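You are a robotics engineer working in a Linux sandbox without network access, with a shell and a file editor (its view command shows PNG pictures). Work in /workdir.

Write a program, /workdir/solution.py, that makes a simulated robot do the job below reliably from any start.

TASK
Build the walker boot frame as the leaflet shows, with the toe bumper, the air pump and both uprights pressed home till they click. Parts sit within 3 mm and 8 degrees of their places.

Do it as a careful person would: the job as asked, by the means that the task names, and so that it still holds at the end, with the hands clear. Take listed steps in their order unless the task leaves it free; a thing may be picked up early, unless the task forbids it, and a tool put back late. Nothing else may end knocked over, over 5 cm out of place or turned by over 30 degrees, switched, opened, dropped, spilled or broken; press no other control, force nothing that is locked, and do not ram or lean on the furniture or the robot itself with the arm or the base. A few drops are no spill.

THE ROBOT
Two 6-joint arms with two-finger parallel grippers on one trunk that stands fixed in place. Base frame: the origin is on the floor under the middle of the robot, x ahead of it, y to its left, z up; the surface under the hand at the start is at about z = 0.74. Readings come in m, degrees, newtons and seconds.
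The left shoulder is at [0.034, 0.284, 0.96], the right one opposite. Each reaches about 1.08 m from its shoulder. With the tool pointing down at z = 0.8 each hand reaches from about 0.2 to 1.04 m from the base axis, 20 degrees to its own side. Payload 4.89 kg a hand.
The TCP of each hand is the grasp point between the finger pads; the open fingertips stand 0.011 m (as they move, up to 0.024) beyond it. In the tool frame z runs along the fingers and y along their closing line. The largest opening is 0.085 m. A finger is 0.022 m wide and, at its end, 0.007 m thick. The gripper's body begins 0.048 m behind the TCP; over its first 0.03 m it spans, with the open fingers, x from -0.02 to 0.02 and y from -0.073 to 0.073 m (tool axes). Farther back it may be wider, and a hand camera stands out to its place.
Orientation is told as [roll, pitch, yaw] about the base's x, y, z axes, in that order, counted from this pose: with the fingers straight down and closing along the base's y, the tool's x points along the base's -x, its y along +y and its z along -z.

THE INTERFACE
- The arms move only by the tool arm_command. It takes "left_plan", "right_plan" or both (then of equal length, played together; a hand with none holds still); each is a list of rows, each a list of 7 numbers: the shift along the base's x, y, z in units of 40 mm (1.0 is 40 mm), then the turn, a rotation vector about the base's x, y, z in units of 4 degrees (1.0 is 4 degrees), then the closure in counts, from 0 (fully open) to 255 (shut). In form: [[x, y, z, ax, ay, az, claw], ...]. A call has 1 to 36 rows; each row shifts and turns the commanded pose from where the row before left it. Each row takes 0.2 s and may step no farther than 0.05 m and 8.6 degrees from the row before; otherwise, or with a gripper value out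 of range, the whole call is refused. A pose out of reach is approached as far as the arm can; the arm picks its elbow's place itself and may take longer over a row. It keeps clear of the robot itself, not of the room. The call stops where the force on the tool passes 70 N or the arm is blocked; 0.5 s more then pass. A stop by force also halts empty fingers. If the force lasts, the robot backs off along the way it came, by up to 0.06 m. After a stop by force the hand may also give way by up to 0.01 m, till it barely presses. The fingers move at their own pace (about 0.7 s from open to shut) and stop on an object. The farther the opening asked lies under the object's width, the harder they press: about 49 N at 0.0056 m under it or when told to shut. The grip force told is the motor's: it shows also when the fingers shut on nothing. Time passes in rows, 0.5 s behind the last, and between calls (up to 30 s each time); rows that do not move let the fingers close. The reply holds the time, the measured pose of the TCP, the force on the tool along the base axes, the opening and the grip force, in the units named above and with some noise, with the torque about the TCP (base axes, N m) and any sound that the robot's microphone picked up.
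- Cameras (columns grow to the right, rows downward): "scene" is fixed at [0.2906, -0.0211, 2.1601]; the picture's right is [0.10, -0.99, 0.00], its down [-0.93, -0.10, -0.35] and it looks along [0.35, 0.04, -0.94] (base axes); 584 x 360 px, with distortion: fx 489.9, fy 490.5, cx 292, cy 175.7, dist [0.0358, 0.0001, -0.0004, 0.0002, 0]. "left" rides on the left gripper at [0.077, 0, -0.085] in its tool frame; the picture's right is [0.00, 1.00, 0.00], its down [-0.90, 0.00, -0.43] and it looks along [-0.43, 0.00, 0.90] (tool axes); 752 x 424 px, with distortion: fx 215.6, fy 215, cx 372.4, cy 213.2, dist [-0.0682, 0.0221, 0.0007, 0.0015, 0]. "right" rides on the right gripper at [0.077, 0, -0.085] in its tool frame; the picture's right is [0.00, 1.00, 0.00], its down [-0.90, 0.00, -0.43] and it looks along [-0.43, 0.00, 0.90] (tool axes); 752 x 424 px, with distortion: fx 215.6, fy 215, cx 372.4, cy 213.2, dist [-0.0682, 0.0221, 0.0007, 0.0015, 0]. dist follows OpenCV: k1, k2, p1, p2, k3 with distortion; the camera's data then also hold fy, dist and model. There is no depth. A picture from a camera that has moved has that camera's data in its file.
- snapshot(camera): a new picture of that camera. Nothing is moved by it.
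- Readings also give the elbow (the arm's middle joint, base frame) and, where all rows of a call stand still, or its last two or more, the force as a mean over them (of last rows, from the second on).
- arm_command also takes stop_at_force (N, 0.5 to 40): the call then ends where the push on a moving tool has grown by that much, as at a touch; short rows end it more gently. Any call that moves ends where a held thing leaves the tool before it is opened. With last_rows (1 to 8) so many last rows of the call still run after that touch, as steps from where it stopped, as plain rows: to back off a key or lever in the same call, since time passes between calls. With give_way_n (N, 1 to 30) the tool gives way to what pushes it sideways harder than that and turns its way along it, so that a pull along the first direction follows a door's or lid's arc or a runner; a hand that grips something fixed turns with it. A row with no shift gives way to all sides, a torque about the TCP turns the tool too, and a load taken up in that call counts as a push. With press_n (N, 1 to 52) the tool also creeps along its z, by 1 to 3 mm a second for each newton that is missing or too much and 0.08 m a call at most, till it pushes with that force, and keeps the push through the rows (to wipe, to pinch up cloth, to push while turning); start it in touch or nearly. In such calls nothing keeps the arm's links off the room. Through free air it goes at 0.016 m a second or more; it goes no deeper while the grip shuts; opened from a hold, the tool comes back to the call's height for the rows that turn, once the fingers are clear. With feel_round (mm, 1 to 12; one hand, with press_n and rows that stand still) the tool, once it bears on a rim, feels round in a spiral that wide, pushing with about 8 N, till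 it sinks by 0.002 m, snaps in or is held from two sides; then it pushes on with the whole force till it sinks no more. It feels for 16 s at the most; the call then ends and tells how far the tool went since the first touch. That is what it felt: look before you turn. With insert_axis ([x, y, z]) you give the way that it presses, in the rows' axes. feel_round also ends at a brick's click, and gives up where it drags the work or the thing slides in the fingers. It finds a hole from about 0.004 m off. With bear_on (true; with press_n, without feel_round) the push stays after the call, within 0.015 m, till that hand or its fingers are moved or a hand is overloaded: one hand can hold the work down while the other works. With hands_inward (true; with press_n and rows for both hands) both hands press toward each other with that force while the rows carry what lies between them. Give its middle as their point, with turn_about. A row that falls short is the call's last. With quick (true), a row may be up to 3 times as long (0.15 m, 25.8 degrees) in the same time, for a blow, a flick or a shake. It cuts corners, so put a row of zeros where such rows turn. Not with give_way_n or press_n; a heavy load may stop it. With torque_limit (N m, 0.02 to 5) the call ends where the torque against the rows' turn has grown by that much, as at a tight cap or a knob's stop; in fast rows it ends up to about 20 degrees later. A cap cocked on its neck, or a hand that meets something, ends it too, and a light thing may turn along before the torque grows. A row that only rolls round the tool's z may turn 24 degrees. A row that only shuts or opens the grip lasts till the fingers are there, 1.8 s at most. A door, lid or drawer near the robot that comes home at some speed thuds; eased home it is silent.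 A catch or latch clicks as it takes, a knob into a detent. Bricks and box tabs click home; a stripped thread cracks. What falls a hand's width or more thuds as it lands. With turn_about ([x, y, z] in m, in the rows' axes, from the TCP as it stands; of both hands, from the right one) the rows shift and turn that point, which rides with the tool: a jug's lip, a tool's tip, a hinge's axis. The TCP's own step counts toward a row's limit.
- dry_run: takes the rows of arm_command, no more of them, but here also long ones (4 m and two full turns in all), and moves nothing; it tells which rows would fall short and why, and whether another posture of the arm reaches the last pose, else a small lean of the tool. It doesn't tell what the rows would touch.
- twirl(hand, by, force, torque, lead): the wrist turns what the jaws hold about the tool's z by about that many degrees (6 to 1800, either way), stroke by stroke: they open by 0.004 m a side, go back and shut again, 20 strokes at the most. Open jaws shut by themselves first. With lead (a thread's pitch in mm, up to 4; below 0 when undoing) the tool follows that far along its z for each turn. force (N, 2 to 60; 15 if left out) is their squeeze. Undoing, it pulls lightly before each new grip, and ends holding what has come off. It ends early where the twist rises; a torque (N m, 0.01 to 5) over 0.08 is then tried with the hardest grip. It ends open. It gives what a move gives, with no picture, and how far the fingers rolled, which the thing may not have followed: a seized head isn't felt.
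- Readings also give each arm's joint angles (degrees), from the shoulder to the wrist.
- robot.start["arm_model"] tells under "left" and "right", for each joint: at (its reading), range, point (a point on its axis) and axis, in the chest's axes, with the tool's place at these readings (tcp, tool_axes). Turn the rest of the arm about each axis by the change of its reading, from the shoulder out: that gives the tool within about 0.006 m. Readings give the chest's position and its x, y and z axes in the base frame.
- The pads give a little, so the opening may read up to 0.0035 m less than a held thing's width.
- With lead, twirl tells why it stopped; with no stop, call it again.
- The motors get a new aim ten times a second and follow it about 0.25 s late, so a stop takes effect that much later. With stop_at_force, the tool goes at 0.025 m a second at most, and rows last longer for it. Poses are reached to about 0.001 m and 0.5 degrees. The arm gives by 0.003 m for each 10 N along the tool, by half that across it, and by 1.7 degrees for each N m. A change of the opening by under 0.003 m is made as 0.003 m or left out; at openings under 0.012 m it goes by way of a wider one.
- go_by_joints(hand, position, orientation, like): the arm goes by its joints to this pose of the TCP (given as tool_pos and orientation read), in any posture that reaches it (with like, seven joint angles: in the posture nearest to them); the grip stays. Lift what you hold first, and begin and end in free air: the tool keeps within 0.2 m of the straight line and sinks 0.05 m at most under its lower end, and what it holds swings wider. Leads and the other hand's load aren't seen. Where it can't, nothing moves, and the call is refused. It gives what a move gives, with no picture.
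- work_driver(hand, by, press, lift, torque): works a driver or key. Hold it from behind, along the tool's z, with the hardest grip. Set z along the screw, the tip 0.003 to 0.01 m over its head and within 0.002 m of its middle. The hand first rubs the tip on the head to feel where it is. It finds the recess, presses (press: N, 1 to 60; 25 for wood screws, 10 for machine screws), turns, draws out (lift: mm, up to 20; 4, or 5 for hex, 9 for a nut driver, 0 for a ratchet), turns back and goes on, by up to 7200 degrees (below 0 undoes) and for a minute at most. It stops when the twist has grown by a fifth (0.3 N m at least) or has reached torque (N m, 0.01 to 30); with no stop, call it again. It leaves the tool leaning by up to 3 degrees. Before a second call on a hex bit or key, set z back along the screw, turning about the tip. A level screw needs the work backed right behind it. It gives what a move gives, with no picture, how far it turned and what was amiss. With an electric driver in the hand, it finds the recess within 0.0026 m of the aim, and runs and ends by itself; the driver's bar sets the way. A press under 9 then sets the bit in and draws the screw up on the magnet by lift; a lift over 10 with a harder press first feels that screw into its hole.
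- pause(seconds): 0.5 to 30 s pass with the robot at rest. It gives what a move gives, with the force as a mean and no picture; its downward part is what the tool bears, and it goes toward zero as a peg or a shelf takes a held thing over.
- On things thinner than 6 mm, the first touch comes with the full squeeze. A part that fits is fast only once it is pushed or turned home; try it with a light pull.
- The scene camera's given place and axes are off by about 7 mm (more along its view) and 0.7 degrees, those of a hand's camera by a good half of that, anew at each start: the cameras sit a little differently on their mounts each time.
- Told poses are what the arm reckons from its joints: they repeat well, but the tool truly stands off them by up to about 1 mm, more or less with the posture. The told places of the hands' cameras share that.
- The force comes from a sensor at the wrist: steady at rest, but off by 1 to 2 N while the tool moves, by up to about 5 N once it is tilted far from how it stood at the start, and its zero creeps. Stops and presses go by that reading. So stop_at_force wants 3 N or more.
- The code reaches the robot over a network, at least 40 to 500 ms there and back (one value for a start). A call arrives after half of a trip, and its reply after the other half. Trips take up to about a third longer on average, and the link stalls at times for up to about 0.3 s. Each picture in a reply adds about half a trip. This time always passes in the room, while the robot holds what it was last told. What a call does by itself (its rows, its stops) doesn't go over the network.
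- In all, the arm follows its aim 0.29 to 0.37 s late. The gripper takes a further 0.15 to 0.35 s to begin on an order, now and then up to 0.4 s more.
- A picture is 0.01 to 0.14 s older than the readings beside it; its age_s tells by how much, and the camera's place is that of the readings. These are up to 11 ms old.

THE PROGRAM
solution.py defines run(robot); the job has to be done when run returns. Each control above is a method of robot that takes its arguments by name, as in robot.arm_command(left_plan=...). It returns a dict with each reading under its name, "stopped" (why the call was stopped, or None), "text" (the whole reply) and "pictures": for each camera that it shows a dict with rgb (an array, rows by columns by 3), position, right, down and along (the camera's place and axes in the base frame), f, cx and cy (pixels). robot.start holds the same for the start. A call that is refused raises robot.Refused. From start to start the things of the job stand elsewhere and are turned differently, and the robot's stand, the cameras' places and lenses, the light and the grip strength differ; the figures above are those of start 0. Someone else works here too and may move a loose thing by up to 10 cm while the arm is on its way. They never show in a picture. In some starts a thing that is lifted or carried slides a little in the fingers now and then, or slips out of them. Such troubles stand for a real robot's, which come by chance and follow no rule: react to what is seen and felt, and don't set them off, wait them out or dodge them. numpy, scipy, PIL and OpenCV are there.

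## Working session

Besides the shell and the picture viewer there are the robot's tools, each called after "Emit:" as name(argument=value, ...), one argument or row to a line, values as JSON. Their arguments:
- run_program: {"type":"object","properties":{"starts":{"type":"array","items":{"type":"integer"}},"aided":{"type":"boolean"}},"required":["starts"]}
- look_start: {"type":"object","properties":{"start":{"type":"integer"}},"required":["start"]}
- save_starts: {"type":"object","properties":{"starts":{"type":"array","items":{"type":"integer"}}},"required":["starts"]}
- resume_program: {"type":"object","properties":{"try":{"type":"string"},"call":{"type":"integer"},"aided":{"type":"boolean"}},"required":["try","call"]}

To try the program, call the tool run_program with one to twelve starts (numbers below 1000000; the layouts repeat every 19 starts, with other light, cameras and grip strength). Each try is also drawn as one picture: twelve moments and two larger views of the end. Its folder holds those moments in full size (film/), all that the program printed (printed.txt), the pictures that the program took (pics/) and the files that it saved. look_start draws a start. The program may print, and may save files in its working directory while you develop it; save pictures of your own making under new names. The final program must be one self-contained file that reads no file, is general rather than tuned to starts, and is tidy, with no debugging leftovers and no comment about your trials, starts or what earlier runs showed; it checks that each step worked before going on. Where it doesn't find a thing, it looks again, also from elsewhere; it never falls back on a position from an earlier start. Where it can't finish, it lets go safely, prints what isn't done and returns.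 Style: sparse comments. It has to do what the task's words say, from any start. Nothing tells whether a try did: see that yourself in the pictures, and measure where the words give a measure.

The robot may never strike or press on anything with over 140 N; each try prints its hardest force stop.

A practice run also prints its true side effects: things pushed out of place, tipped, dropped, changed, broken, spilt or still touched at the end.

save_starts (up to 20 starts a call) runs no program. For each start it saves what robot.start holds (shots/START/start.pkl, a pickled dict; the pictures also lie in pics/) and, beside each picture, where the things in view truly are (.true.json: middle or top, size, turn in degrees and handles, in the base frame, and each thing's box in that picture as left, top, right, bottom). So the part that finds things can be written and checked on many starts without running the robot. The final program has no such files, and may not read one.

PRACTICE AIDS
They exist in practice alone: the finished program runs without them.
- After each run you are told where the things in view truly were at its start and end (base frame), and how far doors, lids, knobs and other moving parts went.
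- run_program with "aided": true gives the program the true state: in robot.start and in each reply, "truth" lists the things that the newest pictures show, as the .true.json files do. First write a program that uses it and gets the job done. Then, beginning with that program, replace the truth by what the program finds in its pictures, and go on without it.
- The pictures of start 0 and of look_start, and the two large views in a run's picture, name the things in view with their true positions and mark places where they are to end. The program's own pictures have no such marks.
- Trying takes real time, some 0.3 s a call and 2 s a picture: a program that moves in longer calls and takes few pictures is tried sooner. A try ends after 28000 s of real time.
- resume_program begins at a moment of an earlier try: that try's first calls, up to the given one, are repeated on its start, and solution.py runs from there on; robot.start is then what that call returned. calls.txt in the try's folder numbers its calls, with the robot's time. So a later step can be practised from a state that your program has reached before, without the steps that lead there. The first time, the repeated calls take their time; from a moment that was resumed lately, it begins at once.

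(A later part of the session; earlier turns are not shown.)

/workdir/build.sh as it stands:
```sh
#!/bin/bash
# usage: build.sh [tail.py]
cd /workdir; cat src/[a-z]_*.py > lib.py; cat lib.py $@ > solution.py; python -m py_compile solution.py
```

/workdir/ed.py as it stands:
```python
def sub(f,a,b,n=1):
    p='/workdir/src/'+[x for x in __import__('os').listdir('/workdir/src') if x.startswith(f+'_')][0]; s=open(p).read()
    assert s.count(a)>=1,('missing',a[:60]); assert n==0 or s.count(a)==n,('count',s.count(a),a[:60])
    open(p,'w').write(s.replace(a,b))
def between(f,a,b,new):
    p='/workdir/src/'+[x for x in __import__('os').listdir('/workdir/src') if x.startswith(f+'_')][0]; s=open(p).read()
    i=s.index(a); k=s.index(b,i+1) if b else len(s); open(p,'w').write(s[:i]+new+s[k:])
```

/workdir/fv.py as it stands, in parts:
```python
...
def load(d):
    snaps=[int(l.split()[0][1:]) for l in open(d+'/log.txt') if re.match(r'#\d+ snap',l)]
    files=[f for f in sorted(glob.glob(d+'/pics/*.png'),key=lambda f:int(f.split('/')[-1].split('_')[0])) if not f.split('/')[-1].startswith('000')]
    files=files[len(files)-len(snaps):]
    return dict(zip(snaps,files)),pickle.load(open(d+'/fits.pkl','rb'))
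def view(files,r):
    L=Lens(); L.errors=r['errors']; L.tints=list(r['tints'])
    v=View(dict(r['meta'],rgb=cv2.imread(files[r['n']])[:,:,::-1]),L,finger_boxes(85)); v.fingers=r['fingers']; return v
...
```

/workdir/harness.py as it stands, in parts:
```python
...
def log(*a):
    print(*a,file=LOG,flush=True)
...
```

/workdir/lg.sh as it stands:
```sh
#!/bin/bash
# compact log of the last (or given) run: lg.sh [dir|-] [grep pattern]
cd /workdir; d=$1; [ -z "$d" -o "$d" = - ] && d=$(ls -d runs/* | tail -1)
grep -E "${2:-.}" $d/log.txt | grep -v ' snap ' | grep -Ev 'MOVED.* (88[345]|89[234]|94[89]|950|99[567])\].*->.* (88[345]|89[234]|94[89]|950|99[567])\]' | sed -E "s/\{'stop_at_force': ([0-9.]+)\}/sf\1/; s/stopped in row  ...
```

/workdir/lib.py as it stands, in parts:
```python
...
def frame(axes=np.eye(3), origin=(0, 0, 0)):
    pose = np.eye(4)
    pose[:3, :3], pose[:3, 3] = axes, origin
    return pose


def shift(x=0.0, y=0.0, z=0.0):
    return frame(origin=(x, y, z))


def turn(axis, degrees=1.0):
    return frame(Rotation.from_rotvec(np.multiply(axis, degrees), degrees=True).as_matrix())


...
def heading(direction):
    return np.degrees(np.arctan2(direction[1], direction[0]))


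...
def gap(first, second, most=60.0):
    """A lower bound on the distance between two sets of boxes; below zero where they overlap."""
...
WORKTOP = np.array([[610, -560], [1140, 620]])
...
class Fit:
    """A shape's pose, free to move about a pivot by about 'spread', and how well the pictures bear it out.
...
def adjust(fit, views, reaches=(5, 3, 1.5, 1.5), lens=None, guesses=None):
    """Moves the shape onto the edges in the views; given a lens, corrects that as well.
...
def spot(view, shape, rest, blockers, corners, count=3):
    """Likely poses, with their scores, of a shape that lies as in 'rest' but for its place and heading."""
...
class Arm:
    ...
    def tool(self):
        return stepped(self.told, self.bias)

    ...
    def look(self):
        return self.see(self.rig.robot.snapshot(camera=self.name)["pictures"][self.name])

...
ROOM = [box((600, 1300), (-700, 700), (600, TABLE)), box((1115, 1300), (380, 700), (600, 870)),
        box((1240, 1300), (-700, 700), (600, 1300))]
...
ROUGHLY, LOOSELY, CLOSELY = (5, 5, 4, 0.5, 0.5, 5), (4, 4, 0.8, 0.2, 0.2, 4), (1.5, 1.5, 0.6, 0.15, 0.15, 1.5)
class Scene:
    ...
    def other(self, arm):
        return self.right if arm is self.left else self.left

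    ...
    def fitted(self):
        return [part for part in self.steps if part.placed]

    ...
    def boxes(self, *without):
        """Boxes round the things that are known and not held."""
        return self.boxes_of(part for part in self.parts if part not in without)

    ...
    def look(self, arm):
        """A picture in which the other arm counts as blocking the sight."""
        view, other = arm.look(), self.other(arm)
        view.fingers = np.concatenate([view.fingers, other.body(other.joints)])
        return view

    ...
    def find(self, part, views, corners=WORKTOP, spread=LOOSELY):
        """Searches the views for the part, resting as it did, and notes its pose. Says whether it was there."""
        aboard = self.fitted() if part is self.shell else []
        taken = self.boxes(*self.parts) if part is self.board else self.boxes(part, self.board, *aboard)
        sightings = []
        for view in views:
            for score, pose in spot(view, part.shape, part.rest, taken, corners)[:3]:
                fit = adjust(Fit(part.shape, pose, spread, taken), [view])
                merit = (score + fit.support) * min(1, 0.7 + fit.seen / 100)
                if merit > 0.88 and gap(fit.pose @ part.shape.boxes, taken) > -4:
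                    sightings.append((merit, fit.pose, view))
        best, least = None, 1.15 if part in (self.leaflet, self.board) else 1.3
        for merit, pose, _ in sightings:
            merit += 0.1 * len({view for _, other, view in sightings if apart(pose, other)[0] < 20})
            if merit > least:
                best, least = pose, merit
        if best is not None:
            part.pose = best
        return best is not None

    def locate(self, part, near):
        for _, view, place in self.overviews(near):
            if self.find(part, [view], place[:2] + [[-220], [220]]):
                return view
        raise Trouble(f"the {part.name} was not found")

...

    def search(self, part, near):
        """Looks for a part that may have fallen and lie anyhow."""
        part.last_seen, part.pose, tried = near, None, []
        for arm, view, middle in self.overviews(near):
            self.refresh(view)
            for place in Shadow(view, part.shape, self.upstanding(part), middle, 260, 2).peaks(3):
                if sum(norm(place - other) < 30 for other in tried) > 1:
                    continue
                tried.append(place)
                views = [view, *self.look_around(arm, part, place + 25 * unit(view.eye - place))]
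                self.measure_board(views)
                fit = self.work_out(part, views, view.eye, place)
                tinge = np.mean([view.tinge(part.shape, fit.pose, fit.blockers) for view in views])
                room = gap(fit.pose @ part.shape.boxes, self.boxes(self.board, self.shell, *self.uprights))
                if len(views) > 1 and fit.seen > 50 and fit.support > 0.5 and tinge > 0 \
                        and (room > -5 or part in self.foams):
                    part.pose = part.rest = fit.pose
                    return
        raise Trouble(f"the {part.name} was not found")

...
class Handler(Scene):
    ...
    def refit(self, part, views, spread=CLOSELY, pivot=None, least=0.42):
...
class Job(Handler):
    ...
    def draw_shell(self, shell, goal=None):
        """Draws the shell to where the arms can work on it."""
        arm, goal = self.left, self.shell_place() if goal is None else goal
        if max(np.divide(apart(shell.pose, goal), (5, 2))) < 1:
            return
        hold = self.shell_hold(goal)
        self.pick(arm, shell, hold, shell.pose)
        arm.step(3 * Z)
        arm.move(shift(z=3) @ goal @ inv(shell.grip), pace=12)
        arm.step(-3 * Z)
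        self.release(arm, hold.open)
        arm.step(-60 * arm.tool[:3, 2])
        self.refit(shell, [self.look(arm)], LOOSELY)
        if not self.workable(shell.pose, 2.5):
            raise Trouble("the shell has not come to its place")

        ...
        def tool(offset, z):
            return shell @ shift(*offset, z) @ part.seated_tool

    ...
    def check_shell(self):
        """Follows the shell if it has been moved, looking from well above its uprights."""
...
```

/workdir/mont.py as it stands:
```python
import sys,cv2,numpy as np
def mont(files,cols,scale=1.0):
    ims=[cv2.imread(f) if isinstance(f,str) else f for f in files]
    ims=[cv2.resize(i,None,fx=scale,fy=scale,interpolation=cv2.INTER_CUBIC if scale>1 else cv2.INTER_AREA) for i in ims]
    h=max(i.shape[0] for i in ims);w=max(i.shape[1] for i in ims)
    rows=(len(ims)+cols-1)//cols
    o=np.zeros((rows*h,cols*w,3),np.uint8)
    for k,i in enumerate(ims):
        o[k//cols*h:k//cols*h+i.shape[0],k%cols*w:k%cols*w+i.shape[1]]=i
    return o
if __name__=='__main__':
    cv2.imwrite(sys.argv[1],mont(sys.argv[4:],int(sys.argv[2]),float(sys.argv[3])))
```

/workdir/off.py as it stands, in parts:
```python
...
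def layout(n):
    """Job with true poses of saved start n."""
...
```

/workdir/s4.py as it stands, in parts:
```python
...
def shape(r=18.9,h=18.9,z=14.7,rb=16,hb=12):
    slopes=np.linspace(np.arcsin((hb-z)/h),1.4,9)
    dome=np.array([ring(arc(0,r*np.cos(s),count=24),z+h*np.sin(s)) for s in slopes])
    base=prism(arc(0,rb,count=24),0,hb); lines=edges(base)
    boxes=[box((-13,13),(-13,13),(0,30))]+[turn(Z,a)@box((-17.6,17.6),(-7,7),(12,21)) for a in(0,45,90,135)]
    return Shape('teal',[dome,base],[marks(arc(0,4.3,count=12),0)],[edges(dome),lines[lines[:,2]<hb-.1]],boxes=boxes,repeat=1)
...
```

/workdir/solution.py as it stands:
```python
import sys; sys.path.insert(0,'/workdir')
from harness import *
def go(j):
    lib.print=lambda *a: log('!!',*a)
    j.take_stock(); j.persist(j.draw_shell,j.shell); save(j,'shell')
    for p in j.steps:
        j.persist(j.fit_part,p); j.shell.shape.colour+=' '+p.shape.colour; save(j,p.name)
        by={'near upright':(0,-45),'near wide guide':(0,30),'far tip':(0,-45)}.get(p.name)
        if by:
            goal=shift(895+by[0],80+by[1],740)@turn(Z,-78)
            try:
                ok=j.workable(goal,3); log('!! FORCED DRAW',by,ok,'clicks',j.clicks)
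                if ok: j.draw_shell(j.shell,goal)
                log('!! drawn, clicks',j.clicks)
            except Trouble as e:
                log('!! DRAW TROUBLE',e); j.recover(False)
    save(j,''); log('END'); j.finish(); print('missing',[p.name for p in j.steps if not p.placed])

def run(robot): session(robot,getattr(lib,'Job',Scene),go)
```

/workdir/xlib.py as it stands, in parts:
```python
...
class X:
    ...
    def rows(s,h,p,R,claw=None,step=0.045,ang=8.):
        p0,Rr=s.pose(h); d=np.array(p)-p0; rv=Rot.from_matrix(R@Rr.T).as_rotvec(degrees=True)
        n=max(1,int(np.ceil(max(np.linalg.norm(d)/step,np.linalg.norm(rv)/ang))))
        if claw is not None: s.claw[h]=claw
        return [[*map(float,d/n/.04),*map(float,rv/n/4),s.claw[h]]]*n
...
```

Emit:
run_program(
  starts=[1069,1073,1075],
  aided=true,
)

```text
start 1069: the program ran to its end; ended at 891 s after 519 calls; force stops 0; side effects: none; picture: runs/053_start1069/film.png
truly, at the start (base frame, m): boot shell middle [0.939, 0.053, 0.787], turned -100.0 degrees; foam insole middle [0.706, -0.113, 0.762], turned -92.0 degrees; green heel wedge middle [0.803, 0.413, 0.744], turned -111.0 degrees; yellow heel wedge middle [0.966, 0.407, 0.744], turned -86.0 degrees; red heel wedge middle [0.689, 0.422, 0.744], turned -95.0 degrees; wide strap guide middle [0.677, -0.304, 0.754], turned -88.0 degrees; narrow strap guide middle [0.831, -0.298, 0.754], turned -101.0 degrees; upright tip middle [1.013, -0.281, 0.752], turned -84.0 degrees; wide strap guide middle [0.758, -0.31, 0.754], turned -89.0 degrees; narrow strap guide middle [0.889, -0.275, 0.754], turned -66.0 degrees; upright tip middle [0.958, -0.372, 0.752], turned -74.0 degrees; toe bumper middle [0.897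, -0.185, 0.758], turned -75.0 degrees; air pump middle [0.932, 0.296, 0.757], turned -64.0 degrees; boot upright middle [0.677, 0.169, 0.761], turned -2.0 degrees; boot upright middle [0.753, 0.166, 0.761], turned -2.0 degrees; boot parts board middle [0.71, 0.02, 0.749], turned -92.0 degrees
truly, at the end (base frame, m): boot shell middle [0.888, 0.029, 0.787], turned -80.0 degrees; foam insole middle [0.889, 0.024, 0.776], turned -80.0 degrees; green heel wedge middle [0.88, 0.073, 0.784], turned -81.0 degrees; yellow heel wedge middle [0.878, 0.086, 0.793], turned -81.0 degrees; red heel wedge middle [0.876, 0.098, 0.802], turned -81.0 degrees; wide strap guide middle [0.82, 0.065, 0.884], turned -80.0 degrees; narrow strap guide middle [0.94, 0.086, 0.949], turned 100.0 degrees; upright tip middle [0.94, 0.085, 0.996], turned 100.0 degrees; wide strap guide middle [0.94, 0.085, 0.884], turned -80.0 degrees; narrow strap guide middle [0.82, 0.065, 0.949], turned 100.0 degrees; upright tip middle [0.82, 0.065, 0.996], turned -79.0 degrees; toe bumper middle [0.913, -0.116, 0.79], turned -80.0 degrees; air pump middle [0.863, 0.174, 0.817], turned -145.0 degrees; boot upright middle [0.94, 0.086, 0.892], turned -80.0 degrees; boot upright middle [0.82, 0.065, 0.893], turned -80.0 degrees
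missing []

start 1073: the program ran to its end; ended at 1510 s after 814 calls; force stops 0; side effects: none; picture: runs/053_start1073/film.png
truly, at the start (base frame, m): boot shell middle [0.916, 0.076, 0.787], turned -76.0 degrees; foam insole middle [0.717, -0.102, 0.762], turned -89.0 degrees; green heel wedge middle [0.794, 0.416, 0.744], turned -83.0 degrees; yellow heel wedge middle [0.916, 0.412, 0.744], turned -94.0 degrees; red heel wedge middle [0.679, 0.428, 0.744], turned -97.0 degrees; wide strap guide middle [0.658, -0.303, 0.754], turned -98.0 degrees; narrow strap guide middle [0.814, -0.333, 0.754], turned -72.0 degrees; upright tip middle [1.013, -0.297, 0.752], turned -106.0 degrees; wide strap guide middle [0.839, -0.202, 0.754], turned -88.0 degrees; narrow strap guide middle [0.892, -0.27, 0.754], turned -107.0 degrees; upright tip middle [0.937, -0.382, 0.752], turned -96.0 degrees; toe bumper middle [0.95, -0.18, 0.758], turned -63.0 degrees; air pump middle [0.865, 0.298, 0.757], turned -64.0 degrees; boot upright middle [0.672, 0.177, 0.761], turned 1.0 degrees; boot upright middle [0.748, 0.179, 0.761], turned 1.0 degrees; boot parts board middle [0.714, 0.031, 0.749], turned -89.0 degrees
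truly, at the end (base frame, m): boot shell middle [0.885, 0.031, 0.787], turned -80.0 degrees; foam insole middle [0.886, 0.025, 0.776], turned -80.0 degrees; green heel wedge middle [0.878, 0.074, 0.784], turned -80.0 degrees; yellow heel wedge middle [0.876, 0.088, 0.793], turned -80.0 degrees; red heel wedge middle [0.874, 0.1, 0.802], turned -80.0 degrees; wide strap guide middle [0.818, 0.067, 0.884], turned -80.0 degrees; narrow strap guide middle [0.817, 0.067, 0.949], turned -80.0 degrees; upright tip middle [0.714, 0.039, 0.76], turned -90.0 degrees; wide strap guide middle [0.937, 0.088, 0.884], turned 100.0 degrees; narrow strap guide middle [0.937, 0.087, 0.949], turned -80.0 degrees; upright tip middle [0.938, 0.087, 0.996], turned -80.0 degrees; toe bumper middle [0.911, -0.114, 0.79], turned -80.0 degrees; air pump middle [0.86, 0.176, 0.817], turned 155.0 degrees; boot upright middle [0.817, 0.067, 0.893], turned -80.0 degrees; boot upright middle [0.937, 0.088, 0.893], turned -80.0 degrees
raise Trouble(f"the {part.name} could not be put in its place")
lib.Trouble: the near tip could not be put in its place

start 1075: the program ran to its end; ended at 2404 s after 1141 calls; force stops 0; side effects: none; picture: runs/053_start1075/film.png
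truly, at the start (base frame, m): boot shell middle [0.895, 0.081, 0.787], turned -91.0 degrees; foam insole middle [0.736, -0.07, 0.762], turned -87.0 degrees; green heel wedge middle [0.805, 0.454, 0.744], turned -70.0 degrees; yellow heel wedge middle [0.942, 0.407, 0.744], turned -86.0 degrees; red heel wedge middle [0.675, 0.401, 0.744], turned -80.0 degrees; wide strap guide middle [0.7, -0.28, 0.754], turned -105.0 degrees; narrow strap guide middle [0.823, -0.299, 0.754], turned -115.0 degrees; upright tip middle [0.954, -0.266, 0.752], turned -88.0 degrees; wide strap guide middle [0.847, -0.203, 0.754], turned -88.0 degrees; narrow strap guide middle [0.894, -0.281, 0.754], turned -82.0 degrees; upright tip middle [0.958, -0.39, 0.752], turned -96.0 degrees; toe bumper middle [0.928, -0.192, 0.758], turned -69.0 degrees; air pump middle [0.988, 0.288, 0.757], turned -80.0 degrees; boot upright middle [0.685, 0.209, 0.761], turned 3.0 degrees; boot upright middle [0.761, 0.212, 0.761], turned 3.0 degrees; boot parts board middle [0.73, 0.063, 0.749], turned -87.0 degrees
truly, at the end (base frame, m): boot shell middle [0.883, 0.032, 0.787], turned -78.0 degrees; foam insole middle [0.884, 0.026, 0.776], turned -78.0 degrees; green heel wedge middle [0.874, 0.075, 0.784], turned -78.0 degrees; yellow heel wedge middle [0.871, 0.088, 0.793], turned -78.0 degrees; red heel wedge middle [0.869, 0.101, 0.802], turned -78.0 degrees; wide strap guide middle [0.814, 0.065, 0.884], turned -78.0 degrees; narrow strap guide middle [0.933, 0.09, 0.949], turned -78.0 degrees; upright tip middle [0.814, 0.065, 0.996], turned 100.0 degrees; wide strap guide middle [0.933, 0.09, 0.884], turned 102.0 degrees; narrow strap guide middle [0.814, 0.065, 0.949], turned -78.0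 degrees; upright tip middle [0.933, 0.09, 0.996], turned -78.0 degrees; toe bumper middle [0.913, -0.112, 0.79], turned -78.0 degrees; air pump middle [0.854, 0.176, 0.817], turned -159.0 degrees; boot upright middle [0.934, 0.09, 0.893], turned -78.0 degrees; boot upright middle [0.814, 0.065, 0.893], turned -78.0 degrees
missing []
```

```bash
cd /workdir && for s in 1069 1073 1075; do echo == $s; W=120 ./lg.sh runs/053_start$s '!!|checkpoint|truth AT boot shell|fit\[refit\] shell.*' | sed -n '/checkpoint near upright/,$p' | grep -v 'fit\[refit' | uniq -c | sed 's/^ *//' | head -32; done; W=140 ./lg.sh runs/053_start1073 . | sed -n '/checkpoint far tip/,$p' | grep -E 'shell|!!|post|upright v' | head -24
```

```text
== 1069
1 == checkpoint near upright call 270
1 !! FORCED DRAW (0, -45) True clicks 4
1  truth AT boot shell [887.0 30.0 787.0] -80/0
1 !! drawn, clicks 4
1 == checkpoint far wide guide call 308
1 == checkpoint near wide guide call 335
1 !! FORCED DRAW (0, 30) True clicks 4
1  truth AT boot shell [888.0 105.0 787.0] -80/0
1 !! drawn, clicks 4
1 == checkpoint far narrow guide call 386
1 == checkpoint near narrow guide call 426
1 == checkpoint far tip call 466
1 !! FORCED DRAW (0, -45) True clicks 4
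1 !! drawn, clicks 4
1 == checkpoint near tip call 517
== 1073
1 == checkpoint near upright call 325
1 !! FORCED DRAW (0, -45) True clicks 4
1  truth AT boot shell [892.0 35.0 787.0] -78/0
1 !! drawn, clicks 4
1 == checkpoint far wide guide call 381
1 == checkpoint near wide guide call 406
1 !! FORCED DRAW (0, 30) True clicks 4
1  truth AT boot shell [888.0 107.0 787.0] -80/0
1 !! drawn, clicks 4
1 !! Trouble: the shell is not where it was.
1 !! Trouble: the left arm finds no free way.
1 !! Trouble: the left arm was stopped: stopped in row 14 (left hand): the held thing left the tool; the commanded pose is
1 == checkpoint far narrow guide call 535
1 == checkpoint near narrow guide call 558
1 !! Trouble: the left arm was stopped: stopped in row 8 (left hand): the held thing left the tool; the commanded pose is 
1 == checkpoint far tip call 636
1 !! FORCED DRAW (0, -45) True clicks 4
1  truth AT boot shell [885.0 31.0 787.0] -80/0
1 !! drawn, clicks 4
2 !! Trouble: the shell is not where it was.
3 !! Trouble: the shell was not found.
== 1075
1 == checkpoint near upright call 882
1 !! FORCED DRAW (0, -45) True clicks 4
1  truth AT boot shell [888.0 35.0 787.0] -78/0
1 !! drawn, clicks 4
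1 == checkpoint far wide guide call 935
1 == checkpoint near wide guide call 960
1 !! FORCED DRAW (0, 30) True clicks 4
1  truth AT boot shell [887.0 106.0 787.0] -80/0
1 !! drawn, clicks 4
1 == checkpoint far narrow guide call 1011
1 == checkpoint near narrow guide call 1049
1 == checkpoint far tip call 1087
1 !! FORCED DRAW (0, -45) True clicks 4
1  truth AT boot shell [883.0 32.0 787.0] -78/0
1 !! drawn, clicks 4
1 == checkpoint near tip call 1139
!! FORCED DRAW (0, -45) True clicks 4
>> pick left shell [-47.0 -74.8 85.6][180.0 45.0 -90.0] 
 fit[refit] shell v[639] sup0.84 n202 tinge1.00 d[1.69 -0.63 -0.32 0.26 0 0.65 0] [890.7 107.0 739.7][0 0.3 -79.1]
 fit[refit] shell v[639, 641] sup0.68 n330 tinge1.00 d[3.28 1.90 -0.76 0.06 0.20 0.81 0] [893.8 108.7 739.2][-0.2 0.1 -78.3]
 truth AT boot shell [885.0 31.0 787.0] -80/0
 fit[refit] shell v[649] sup0.65 n238 tinge1.00 d[4.54 2.68 -3.38 0.17 -0.07 -0.74 0] [898.9 37.6 736.6][0.1 0.2 -79.0]
!! drawn, clicks 4
 fit[refit] shell v[676] sup0.15 n188 tinge0.71 d[-1.54 2.86 -0.10 0.03 0.03 -1.24 0] [900.7 38.1 739.9][0 0.0 -80.3]
 fit[refit] shell v[676, 678] sup0.27 n365 tinge0.94 d[0.60 -0.84 0.96 0.09 -0.03 0.62 0] [903.6 44.2 741.1][0.1 0 -79.5]
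!! Trouble: the shell is not where it was.
 fit[refit] shell v[683] sup0.32 n172 tinge0.94 d[-0.91 -0.63 -0.21 -0.02 0.01 -0.04 0] [902.6 45.0 739.8][0 0 -80.2]
 fit[refit] shell v[683, 685] sup0.28 n347 tinge0.92 d[-0.19 -0.02 0.03 0 0.01 -0.14 0] [902.5 45.1 740.0][0 0.0 -80.3]
!! Trouble: the shell is not where it was.
>> check_shell 
 fit[refit] shell v[695, 697] sup0.25 n488 tinge0.95 d[1.63 -0.35 -0.59 -0.06 0.10 -1.12 0] [904.2 44.6 739.4][-0.1 0 -81.3]
>> locate shell 
 find shell v[699] None
 find shell v[701] None
 find shell v[704] None
 find shell v[707] None
 find shell v[710] None
 find shell v[713] None
 find shell v[715] None
 find shell v[718] None
```

```bash
cd /workdir && W=140 ./lg.sh runs/053_start1075 '!!|checkpoint|<< work_out|>> pick|>> draw|heard.*thud' | sed '/checkpoint near upright/q' | sed 's/ \[[^]]*\]\[[^]]*\] *$//' | uniq -c | sed 's/^ *//' | head -70
```

```text
1 >> pick left shell
1 == checkpoint shell call 56
1 >> pick left insole
1 == checkpoint insole call 78
1 >> pick left green wedge
1 == checkpoint green wedge call 100
1 >> pick left yellow wedge
1 == checkpoint yellow wedge call 121
1 >> pick left red wedge
1 == checkpoint red wedge call 142
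1 >> pick left pump
1 == checkpoint pump call 177
1 >> pick right bumper
1 == checkpoint bumper call 211
1 >> pick left far upright
1 == checkpoint far upright call 238
1 >> pick left near upright
1 !! Trouble: the left arm was stopped: stopped in row 4 (left hand): the held thing left the tool; the commanded pose is now the measured one
1 << work_out [804.6 104.1 752.8][0 0 94.0] sup0.49 n767
1 << work_out [598.4 418.9 740.8][0 0 -88.1] sup0.31 n797
1 << work_out [597.7 570.9 737.9][0 0 -88.1] sup0.30 n757
1 << work_out [802.3 105.2 756.7][32.3 1.6 94.2] sup0.64 n953
1 >> pick left shell
1 << work_out [676.2 228.1 921.5][-67.3 -2.4 88.3] sup0.67 n62
1 !! Trouble: there is no way to take the near upright.
1 << work_out [801.4 106.2 752.8][26.9 1.0 94.1] sup0.76 n980
1 >> pick left near upright
1 !! Trouble: something is in the way of the near upright.
1 << work_out [1068.4 56.8 764.0][-90.0 0 84.6] sup0.56 n91
1 << work_out [781.4 126.7 761.1][0.3 24.4 4.5] sup0.46 n335
1 << work_out [609.8 308.9 758.4][72.5 2.2 88.9] sup0.41 n900
1 << work_out [798.9 105.3 745.1][0 0 89.4] sup0.31 n757
1 << work_out [596.6 146.3 738.7][0 0 87.5] sup0.29 n868
1 << work_out [596.8 341.4 737.9][0 0.0 87.4] sup0.30 n802
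1 << work_out [852.6 58.1 790.3][-80.8 21.2 -65.1] sup0.38 n517
1 << work_out [990.9 -23.4 763.8][90.0 0 97.1] sup0.68 n320
1 >> pick left shell
1 << work_out [628.9 152.6 862.4][-30.2 -22.2 -3.5] sup0.35 n84
1 << work_out [1023.8 -13.1 753.3][0 0 0.6] sup0.77 n141
1 << work_out [789.3 51.9 704.3][25.8 -15.7 85.7] sup0.32 n612
1 << work_out [785.3 107.6 767.5][0 0.1 79.4] sup0.54 n572
1 << work_out [882.8 -48.8 580.7][-142.3 -81.6 -172.5] sup0.51 n286
1 << work_out [899.7 186.1 788.3][90.4 6.7 -74.7] sup0.66 n654
1 !! Trouble: there is no way to take the near upright.
1 << work_out [826.6 320.4 741.8][-48.1 -3.0 -104.9] sup0.47 n797
1 << work_out [823.4 68.1 781.6][-88.3 18.7 -72.7] sup0.32 n392
1 << work_out [885.1 155.9 778.3][-64.9 7.4 -68.4] sup0.42 n242
1 << work_out [776.3 110.2 749.2][45.4 -0.8 78.7] sup0.61 n838
1 >> pick left shell
1 << work_out [922.1 137.0 768.0][-5.2 -90.0 69.4] sup0.98 n1
1 << work_out [861.2 70.2 763.9][-14.9 -90.0 61.5] sup0.42 n323
1 << work_out [597.2 382.9 740.8][0 0 87.7] sup0.32 n741
1 << work_out [895.4 34.1 1012.2][64.1 90.0 63.0] sup0.25 n135
1 << work_out [609.9 329.5 758.5][-66.4 2.1 -89.6] sup0.35 n1171
1 << work_out [598.0 486.8 739.8][0 0 -88.2] sup0.26 n871
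1 << work_out [993.0 -12.7 743.1][0 0 -89.8] sup0.42 n281
1 << work_out [980.3 -106.8 516.9][-66.6 -5.6 100.8] sup0.99 n27
1 << work_out [789.4 105.8 743.9][0 0.1 83.7] sup0.51 n807
1 !! Trouble: there is no way to take the near upright.
1 << work_out [683.2 260.7 970.5][-151.8 90.0 -120.4] sup0.18 n571
1 << work_out [789.6 105.3 744.5][0 0.0 83.9] sup0.50 n735
1 << work_out [606.4 220.7 953.6][-76.9 90.0 17.3] sup0.23 n257
1 << work_out [887.1 38.5 1020.7][-126.1 90.0 46.8] sup0.22 n134
1 << work_out [598.0 317.0 738.4][0 0.0 -88.4] sup0.27 n877
1 << work_out [598.3 464.4 739.1][0 0 -88.4] sup0.28 n863
1 << work_out [844.7 2.0 799.5][-85.0 23.2 -63.0] sup0.34 n436
1 << work_out [1013.4 14.0 367.8][72.9 -35.6 -97.6] sup0.80 n131
1 !! Trouble: there is no way to take the near upright.
1 << work_out [992.6 -4.4 757.6][-90.0 0 -88.1] sup0.38 n562
1 << work_out [1047.2 -126.6 726.8][45.3 -9.3 116.1] sup0.70 n51
```

```bash
cd /workdir && W=125 ./lg.sh runs/053_start1075 '!!|checkpoint|<< work_out.*sup0.[5-9]|>> pick|truth AT boot (up|shell|parts)' | sed -n '/checkpoint far upright/,/checkpoint near upright/p' | sed '/>> pick/s/ \[.*//' | cut -c1-80 | tr '\n' '|' | sed 's/| truth AT boot/ ;T/g; s/<< work_out/wo/g; s/\.[0-9]\([] ]\)/\1/g' | tr '|' '\n' | head -60; ls runs/053_start1075/pics | wc -l; cat fv.py | head -30
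```

```text
== checkpoint far upright call 238
>> pick left near upright ;T upright [944 138 893] -77/0
!! Trouble: the left arm was stopped: stopped in row 4 (left hand): the held thi ;T upright [793 213 752] 4/91
wo [802 105 756][32 1 94] sup0.64 n953
>> pick left shell ;T shell [913 80 787] -78/0 ;T upright [964 138 893] -78/0
wo [676 228 921][-67 -2 88] sup0.67 n62
!! Trouble: there is no way to take the near upright.
wo [801 106 752][26 1 94] sup0.76 n980
>> pick left near upright
!! Trouble: something is in the way of the near upright.
wo [1068 56 764][-90 0 84] sup0.56 n91
wo [990 -23 763][90 0 97] sup0.68 n320
>> pick left shell ;T shell [874 81 789] -78/1 ;T upright [926 140 892] -77/1 ;T upright [799 214 754] -11/90
wo [1023 -13 753][0 0 0] sup0.77 n141
wo [785 107 767][0 0 79] sup0.54 n572
wo [882 -48 580][-142 -81 -172] sup0.51 n286
wo [899 186 788][90 6 -74] sup0.66 n654
!! Trouble: there is no way to take the near upright.
wo [776 110 749][45 -0 78] sup0.61 n838
>> pick left shell ;T shell [912 19 787] -78/0 ;T upright [962 78 893] -77/0 ;T upright [801 212 751] -6/91
wo [922 137 768][-5 -90 69] sup0.98 n1
wo [980 -106 516][-66 -5 100] sup0.99 n27
wo [789 105 743][0 0 83] sup0.51 n807
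!! Trouble: there is no way to take the near upright.
wo [789 105 744][0 0 83] sup0.50 n735
wo [1013 14 367][72 -35 -97] sup0.80 n131
!! Trouble: there is no way to take the near upright.
wo [1047 -126 726][45 -9 116] sup0.70 n51
wo [979 -114 520][-65 -3 100] sup0.97 n46
wo [891 100 649][-70 26 -68] sup0.97 n54
!! Trouble: there is no way to take the near upright.
wo [940 -57 584][-101 -60 136] sup0.55 n158
wo [936 36 809][-15 26 -46] sup0.53 n523
wo [791 106 752][27 1 84] sup0.86 n510
>> pick left near upright ;T upright [683 216 761] -5/90
wo [674 109 760][0 0 84] sup0.79 n936
>> pick left near upright
== checkpoint near upright call 882
842
"""fv.py [run|-] size cols n[:name][:raw|full] ...  -> v/a.png with fit overlays"""
import sys,pickle,glob,re,cv2,numpy as np
from lib import *
from mont import mont
import lib
class R: start=pickle.load(open('/workdir/shots/0/start.pkl','rb'))
J=getattr(lib,'Job',Scene)(R); SH={p.name:p.shape for p in J.parts}
def rundir(a): return sorted(glob.glob('/workdir/runs/*'))[-1] if a=='-' else glob.glob('/workdir/runs/'+a+('*' if '_' not in a else ''))[0]
def load(d):
    snaps=[int(l.split()[0][1:]) for l in open(d+'/log.txt') if re.match(r'#\d+ snap',l)]
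    files=[f for f in sorted(glob.glob(d+'/pics/*.png'),key=lambda f:int(f.split('/')[-1].split('_')[0])) if not f.split('/')[-1].startswith('000')]
    files=files[len(files)-len(snaps):]
    return dict(zip(snaps,files)),pickle.load(open(d+'/fits.pkl','rb'))
def view(files,r):
    L=Lens(); L.errors=r['errors']; L.tints=list(r['tints'])
    v=View(dict(r['meta'],rgb=cv2.imread(files[r['n']])[:,:,::-1]),L,finger_boxes(85)); v.fingers=r['fingers']; return v
def draw(v,recs,size,raw=False,full=False,pad=14):
    U=np.vstack([v.project(carry(r['pose'],SH[r['name']].points)) for r in recs])
    lo=np.clip(U.min(0)-pad,0,[740,412]).astype(int);hi=np.clip(U.max(0)+pad,lo+10,[752,424]).astype(int)
    if full: lo,hi=np.array([150,0]),np.array([600,424])
    k=size/max(hi-lo)
    im=cv2.resize(np.ascontiguousarray(v.picture['rgb'][lo[1]:hi[1],lo[0]:hi[0],::-1]),None,fx=k,fy=k,interpolation=cv2.INTER_CUBIC)
    for r in [] if raw else recs:
        pts,px,n,w=trace(v,SH[r['name']],r['pose'],r['blockers'],1.5)
        for u,q,ww in zip(v.project(pts),px,w):
            cv2.circle(im,tuple(np.round((u-lo+.5)*k-.5).astype(int).tolist()),1,(0,0,255) if ww<.4 or norm(u-q)>.8 else (0,255,0),-1)
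    return im
if __name__=='__main__':
    d=rundir(sys.argv[1]); files,REC=load(d); ims=[]
    for a in sys.argv[4:]:
```

```bash
cd /workdir && export OMP_NUM_THREADS=1
sed -n '/^def spot/,/^def /p;/^def hopped/,/^def /p' src/c_vision.py | head -75; python fv.py 053_start1073 420 3 649:shell:full 695:shell:full 697:shell:full 2>&1 | tail -3
```

```text
def hopped(fit, views, hops, spread):
    """The best fit that can be reached by hops of these sizes, as edges close together may trap a plain one."""
    pivot, steps = fit.pivot, [step for step in np.diag(hops) if step.any()]
    for _ in range(5):
        starts = [nudged(pivot, by) @ inv(pivot) @ fit.pose for by in (np.zeros(6), *steps, *-np.array(steps))]
        better = max((adjust(Fit(fit.shape, start, spread, fit.blockers, pivot, fit.squash), views, (5, 3, 1.5))
                      for start in starts), key=lambda entry: entry.support)
        if better.support < fit.support + 0.03:
            break
        fit = better
    return fit


def follow(fit, view):
def spot(view, shape, rest, blockers, corners, count=3):
    """Likely poses, with their scores, of a shape that lies as in 'rest' but for its place and heading."""
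    level = carry(rest, shape.middle)[2]
    length, width = np.sort(np.ptp(carry(rest, shape.points), axis=0)[:2])[::-1]
    cell = np.clip(length / 70, 1.2, 6)
    radius = int((0.55 * length + 1.2 * np.ptp(carry(rest, shape.points)[:, 2])) / cell) + 5
    corners = np.clip(np.clip(corners, *WORKTOP), view.eye[:2] - 420, view.eye[:2] + 420)
    points = grid(corners + np.array([[-1], [1]]) * radius * cell, cell, level)
    rough = points[::3, ::3]
    free = view.open_to(rough.reshape(-1, 3), blockers).reshape(rough.shape[:2])
    evidence = view.likeness(shape, points)
    evidence *= cv2.resize(np.float32(free), evidence.shape[::-1])
    near, wide = (cv2.GaussianBlur(evidence, (0, 0), share * width / cell) for share in (0.3, 0.9))
    peaks = np.where(near > -0.2, near - 0.7 * wide, 0)[radius:-radius, radius:-radius]

    def best_near(at, yaws, slack):
        low = np.maximum(np.subtract(at, slack), radius)
        high = np.minimum(np.add(at, slack + 1), np.subtract(evidence.shape, radius))
        window = evidence[low[0] - radius:high[0] + radius, low[1] - radius:high[1] + radius]
        results = []
        for yaw in yaws:
            kernel = stencil(view, shape, lying(points[at], yaw), points[at], cell, radius)
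            scores = cv2.matchTemplate(window, kernel, cv2.TM_CCORR)
            results.append((scores.max(), tuple(low + np.unravel_index(scores.argmax(), scores.shape)), yaw))
        return max(results)

    def lying(place, yaw):
        return shift(*place) @ turn(Z, yaw) @ shift(*-carry(rest, shape.middle)) @ rest

    found = []
    pitch = np.degrees(8 * cell / length)
    for _ in range(count):
        if not peaks.size or peaks.max() < 0.15:
            break
        peak = np.unravel_index(peaks.argmax(), peaks.shape)
        cv2.circle(peaks, (int(peak[1]), int(peak[0])), int(0.6 * length / cell), 0, -1)
        yaws = np.arange(0, shape.repeat, pitch)
        _, at, yaw = best_near(tuple(np.add(peak, radius)), yaws, int(0.45 * length / cell))
        for around in (yaw, yaw + 180)[:1 + (shape.repeat > 180)]:
            fine = around + np.linspace(-1.5, 1.5, 13) * pitch if len(yaws) > 1 else yaws
            score, place, exact = best_near(at, fine, 8)
            found.append((score, lying(points[place], exact)))
    return sorted(found, key=lambda entry: -entry[0])


class Shadow:
    """A view cast onto the table round a place: above zero where it shows the shape's colour, zero where unsure."""

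    def __init__(self, view, shape, known, place, half, cell):
        self.eye, self.shape, self.corner, self.cell = view.eye, shape, place[:2] - half, cell
        self.points = grid([self.corner, place[:2] + half], cell, TABLE)
        rough = self.points[::2, ::2]
        free = view.open_to(rough.reshape(-1, 3), known).reshape(rough.shape[:2])
        free &= ((rough[..., :2] > WORKTOP[0] - 15) & (rough[..., :2] < WORKTOP[1] + 90)).all(2)
        self.map = view.likeness(shape, self.points)
        self.map *= cv2.resize(np.float32(free), self.map.shape[::-1])
        width = np.sort(shape.size)[1] / cell
        near, wide = (cv2.GaussianBlur(np.maximum(self.map, 0), (0, 0), share * width) for share in (0.25, 1.0))
        self.blots = near - wide

    def cells(self, points):
```

View /workdir/v/a.png

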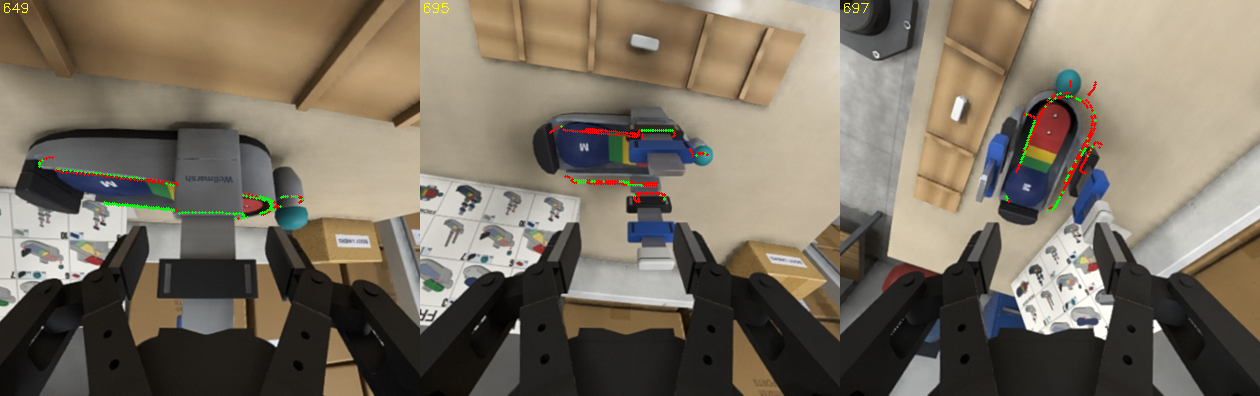

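```bash
cd /workdir && export OMP_NUM_THREADS=1 && cat > b7.py <<'E'
import fv,off,sys,glob,time
from lib import *
d='runs/053_start1073'; files,REC=fv.load(d); j=off.load(d+'/crash.pkl'); s=j.shell
print(s.shape.colour); s.shape.colour='grey' if 0 else s.shape.colour
if ' ' not in s.shape.colour:
    for p in j.fitted(): s.shape.colour+=' '+p.shape.colour
print(s.shape.colour)
R={}
for r in (REC if isinstance(REC,list) else sum(REC.values(),[])): R.setdefault(r['n'],r)
print([n for n in R if n>690][:12])
true=shift(885,31,740)@turn(Z,-80); print('rest',s.rest[:3,3],s.rest[:3,2])
for n in [n for n in R if n>690][:4]:
    v=fv.view(files,R[n]); taken=j.boxes(s,j.board,*j.fitted()); print(n,'eye',v.eye)
    for score,pose in spot(v,s.shape,s.rest,taken,WORKTOP)[:3]:
        f=adjust(Fit(s.shape,pose,LOOSELY,taken),[v]); g=adjust(Fit(s.shape,pose,LOOSELY,np.concatenate([taken]+[pose@p.seat@p.shape.boxes for p in j.fitted()])),[v])
        print('   score %.2f'%score,pose[:2,3],'%.0f'%heading(pose[:3,0]),'-> sup %.2f n%d'%(f.support,f.seen),f.pose[:2,3],'%.0f'%heading(f.pose[:3,0]),'| aboard %.2f n%d'%(g.support,g.seen),g.pose[:2,3])
    f=adjust(Fit(s.shape,true,LOOSELY,taken),[v]); g=adjust(Fit(s.shape,true,LOOSELY,np.concatenate([taken]+[true@p.seat@p.shape.boxes for p in j.fitted()])),[v]); print('   true: sup %.2f aboard %.2f'%(f.support,g.support),g.pose[:2,3])
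E
python b7.py
```

```text
grey
grey navy green yellow red teal black grey grey black black blue blue white
[695, 697, 736, 738, 777, 779]
rest [  0.   0. 740.] [ 0. -0.  1.]
695 eye [ 741.5   17.  1156.3]
   score 0.65 [885.6  35.9] -82 -> sup 0.50 n501 [886.7  33.4] -80 | aboard 0.82 n270 [886.5  31.7]
   score 0.51 [890.3  -5.7] 98 -> sup 0.38 n503 [891.3  -6.6] 97 | aboard 0.48 n269 [891.8  -5.2]
   score 0.35 [1086.7  148.3] 25 -> sup 0.26 n347 [1081.9  142.8] 24 | aboard 0.29 n230 [1081.8  142.1]
   true: sup 0.50 aboard 0.83 [886.5  31.6]
697 eye [ 820.6  187.1 1155.7]
   score 0.49 [890.3  28.5] -80 -> sup 0.53 n417 [886.9  30.3] -80 | aboard 0.64 n239 [886.7  30.4]
   score 0.44 [862.2  28.9] 100 -> sup 0.30 n450 [862.2  26.7] 100 | aboard 0.28 n278 [863.4  26.1]
   score 0.17 [610.   14.5] -90 -> sup 0.13 n445 [611.6  13.6] -88 | aboard 0.15 n242 [613.8  16.1]
   true: sup 0.42 aboard 0.62 [886.6  30.3]
736 eye [ 741.    17.5 1155.1]
   score 0.65 [885.6  36.4] -82 -> sup 0.48 n507 [887.1  33.5] -81 | aboard 0.80 n270 [887.   31.9]
   score 0.51 [890.3  -5.2] 98 -> sup 0.37 n499 [891.9  -7. ] 97 | aboard 0.44 n282 [891.5  -6. ]
   score 0.37 [1086.7  148.8] 21 -> sup 0.27 n326 [1083.6  147.6] 20 | aboard 0.25 n211 [1083.3  144.3]
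   true: sup 0.53 aboard 0.83 [886.9  31.8]
738 eye [ 821.1  186.9 1156.9]
   score 0.50 [881.   -4.4] -69 -> sup 0.30 n418 [880.4  -6.3] -68 | aboard 0.24 n275 [882.2  -4.7]
   score 0.43 [862.2  28.7] 100 -> sup 0.33 n450 [862.6  25.8] 100 | aboard 0.29 n283 [863.4  23.9]
   score 0.18 [610.   18.9] -90 -> sup 0.12 n444 [611.5  17.6] -88 | aboard 0.13 n240 [613.1  18. ]
   true: sup 0.44 aboard 0.63 [886.8  30.3]
```

```bash
cd /workdir && export OMP_NUM_THREADS=1 && python - <<'E'
from ed import *
sub('f','''                fit = adjust(Fit(part.shape, pose, spread, taken), [view])
''','''                load = [pose @ other.seat @ other.shape.boxes for other in aboard]
                fit = adjust(Fit(part.shape, pose, spread, np.concatenate([taken, *load])), [view])
''')
between('f','''                room = gap(fit.pose @ part.shape.boxes, self.boxes(self.board''','''                    part.pose = part.rest = fit.pose
''','''                if len(views) > 1 and fit.seen > 50 and fit.support > 0.5 and tinge > 0 \\
                        and self.may_lie(part, fit.pose):
''')
sub('f','''    def search(self, part, near):
''','''    def may_lie(self, part, pose):
        """Whether the part would rest on something at this pose, and be neither in the table nor in another part."""
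        boxes, table = pose @ part.shape.boxes, np.array(ROOM[:1])
        return gap(boxes, table) > -9 and min(gap(boxes, table), gap(boxes, self.boxes())) < 10 \\
            and (part in self.foams or gap(boxes, self.boxes(self.board, self.shell, *self.uprights)) > -5)

    def search(self, part, near):
''')
sub('h','''        self.refit(shell, [self.look(arm)], LOOSELY)
        if not self.workable''','''        if arm.tool[2, 2] < -0.9:
            self.refit(shell, [self.look(arm)], LOOSELY)
        else:
            self.check_shell()
        if not self.workable''')
E
./build.sh; grep -n "def pp" -A3 harness.py | head -5; cat > b8.py <<'E'
import glob,re,off
from lib import *
j=off.layout(0); SH={p.name:p for p in j.parts}; rows=[]
for fn in sorted(glob.glob('runs/0[3-5]*/log.txt')):
    L=open(fn).read().splitlines(); name=None
    for i,l in enumerate(L):
        if '>> work_out' in l: name=l.split('work_out')[1].strip()
        m=re.search(r'<< work_out \[(.*?)\]\[(.*?)\] sup([\d.]+) n(\d+)',l)
        if m and name in SH and float(m[3])>.5 and int(m[4])>50:
            P=frame(Rotation.from_euler('xyz',list(map(float,m[2].split())),degrees=True).as_matrix(),list(map(float,m[1].split())))
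            rows.append((gap(P@SH[name].shape.boxes,np.array(ROOM[:1]),400),name,float(m[3]),int(m[4]),fn[5:18],P[:3,3]))
print(len(rows)); 
for r in sorted(rows,key=lambda r:r[0]):
    if r[0]<-6 and r[2]>.62 and r[3]>200: print('%.0f'%r[0],*r[1:])
E
python b8.py
```

```text
11:def pp(P): return f(P[:3,3])+f(Rotation.from_matrix(P[:3,:3]).as_euler('xyz',degrees=True))
12-def short(t):
13-    if not t: return ''
14-    return 'TOUCH' if 'changed by as much' in t else 'LEFT-TOOL' if 'left the tool' in t else t
280
-6 insole 0.84 981 049_start1061 [830.7  81.  831.8]
-6 insole 0.88 1059 049_start1064 [865.5  74.8 810.9]
```

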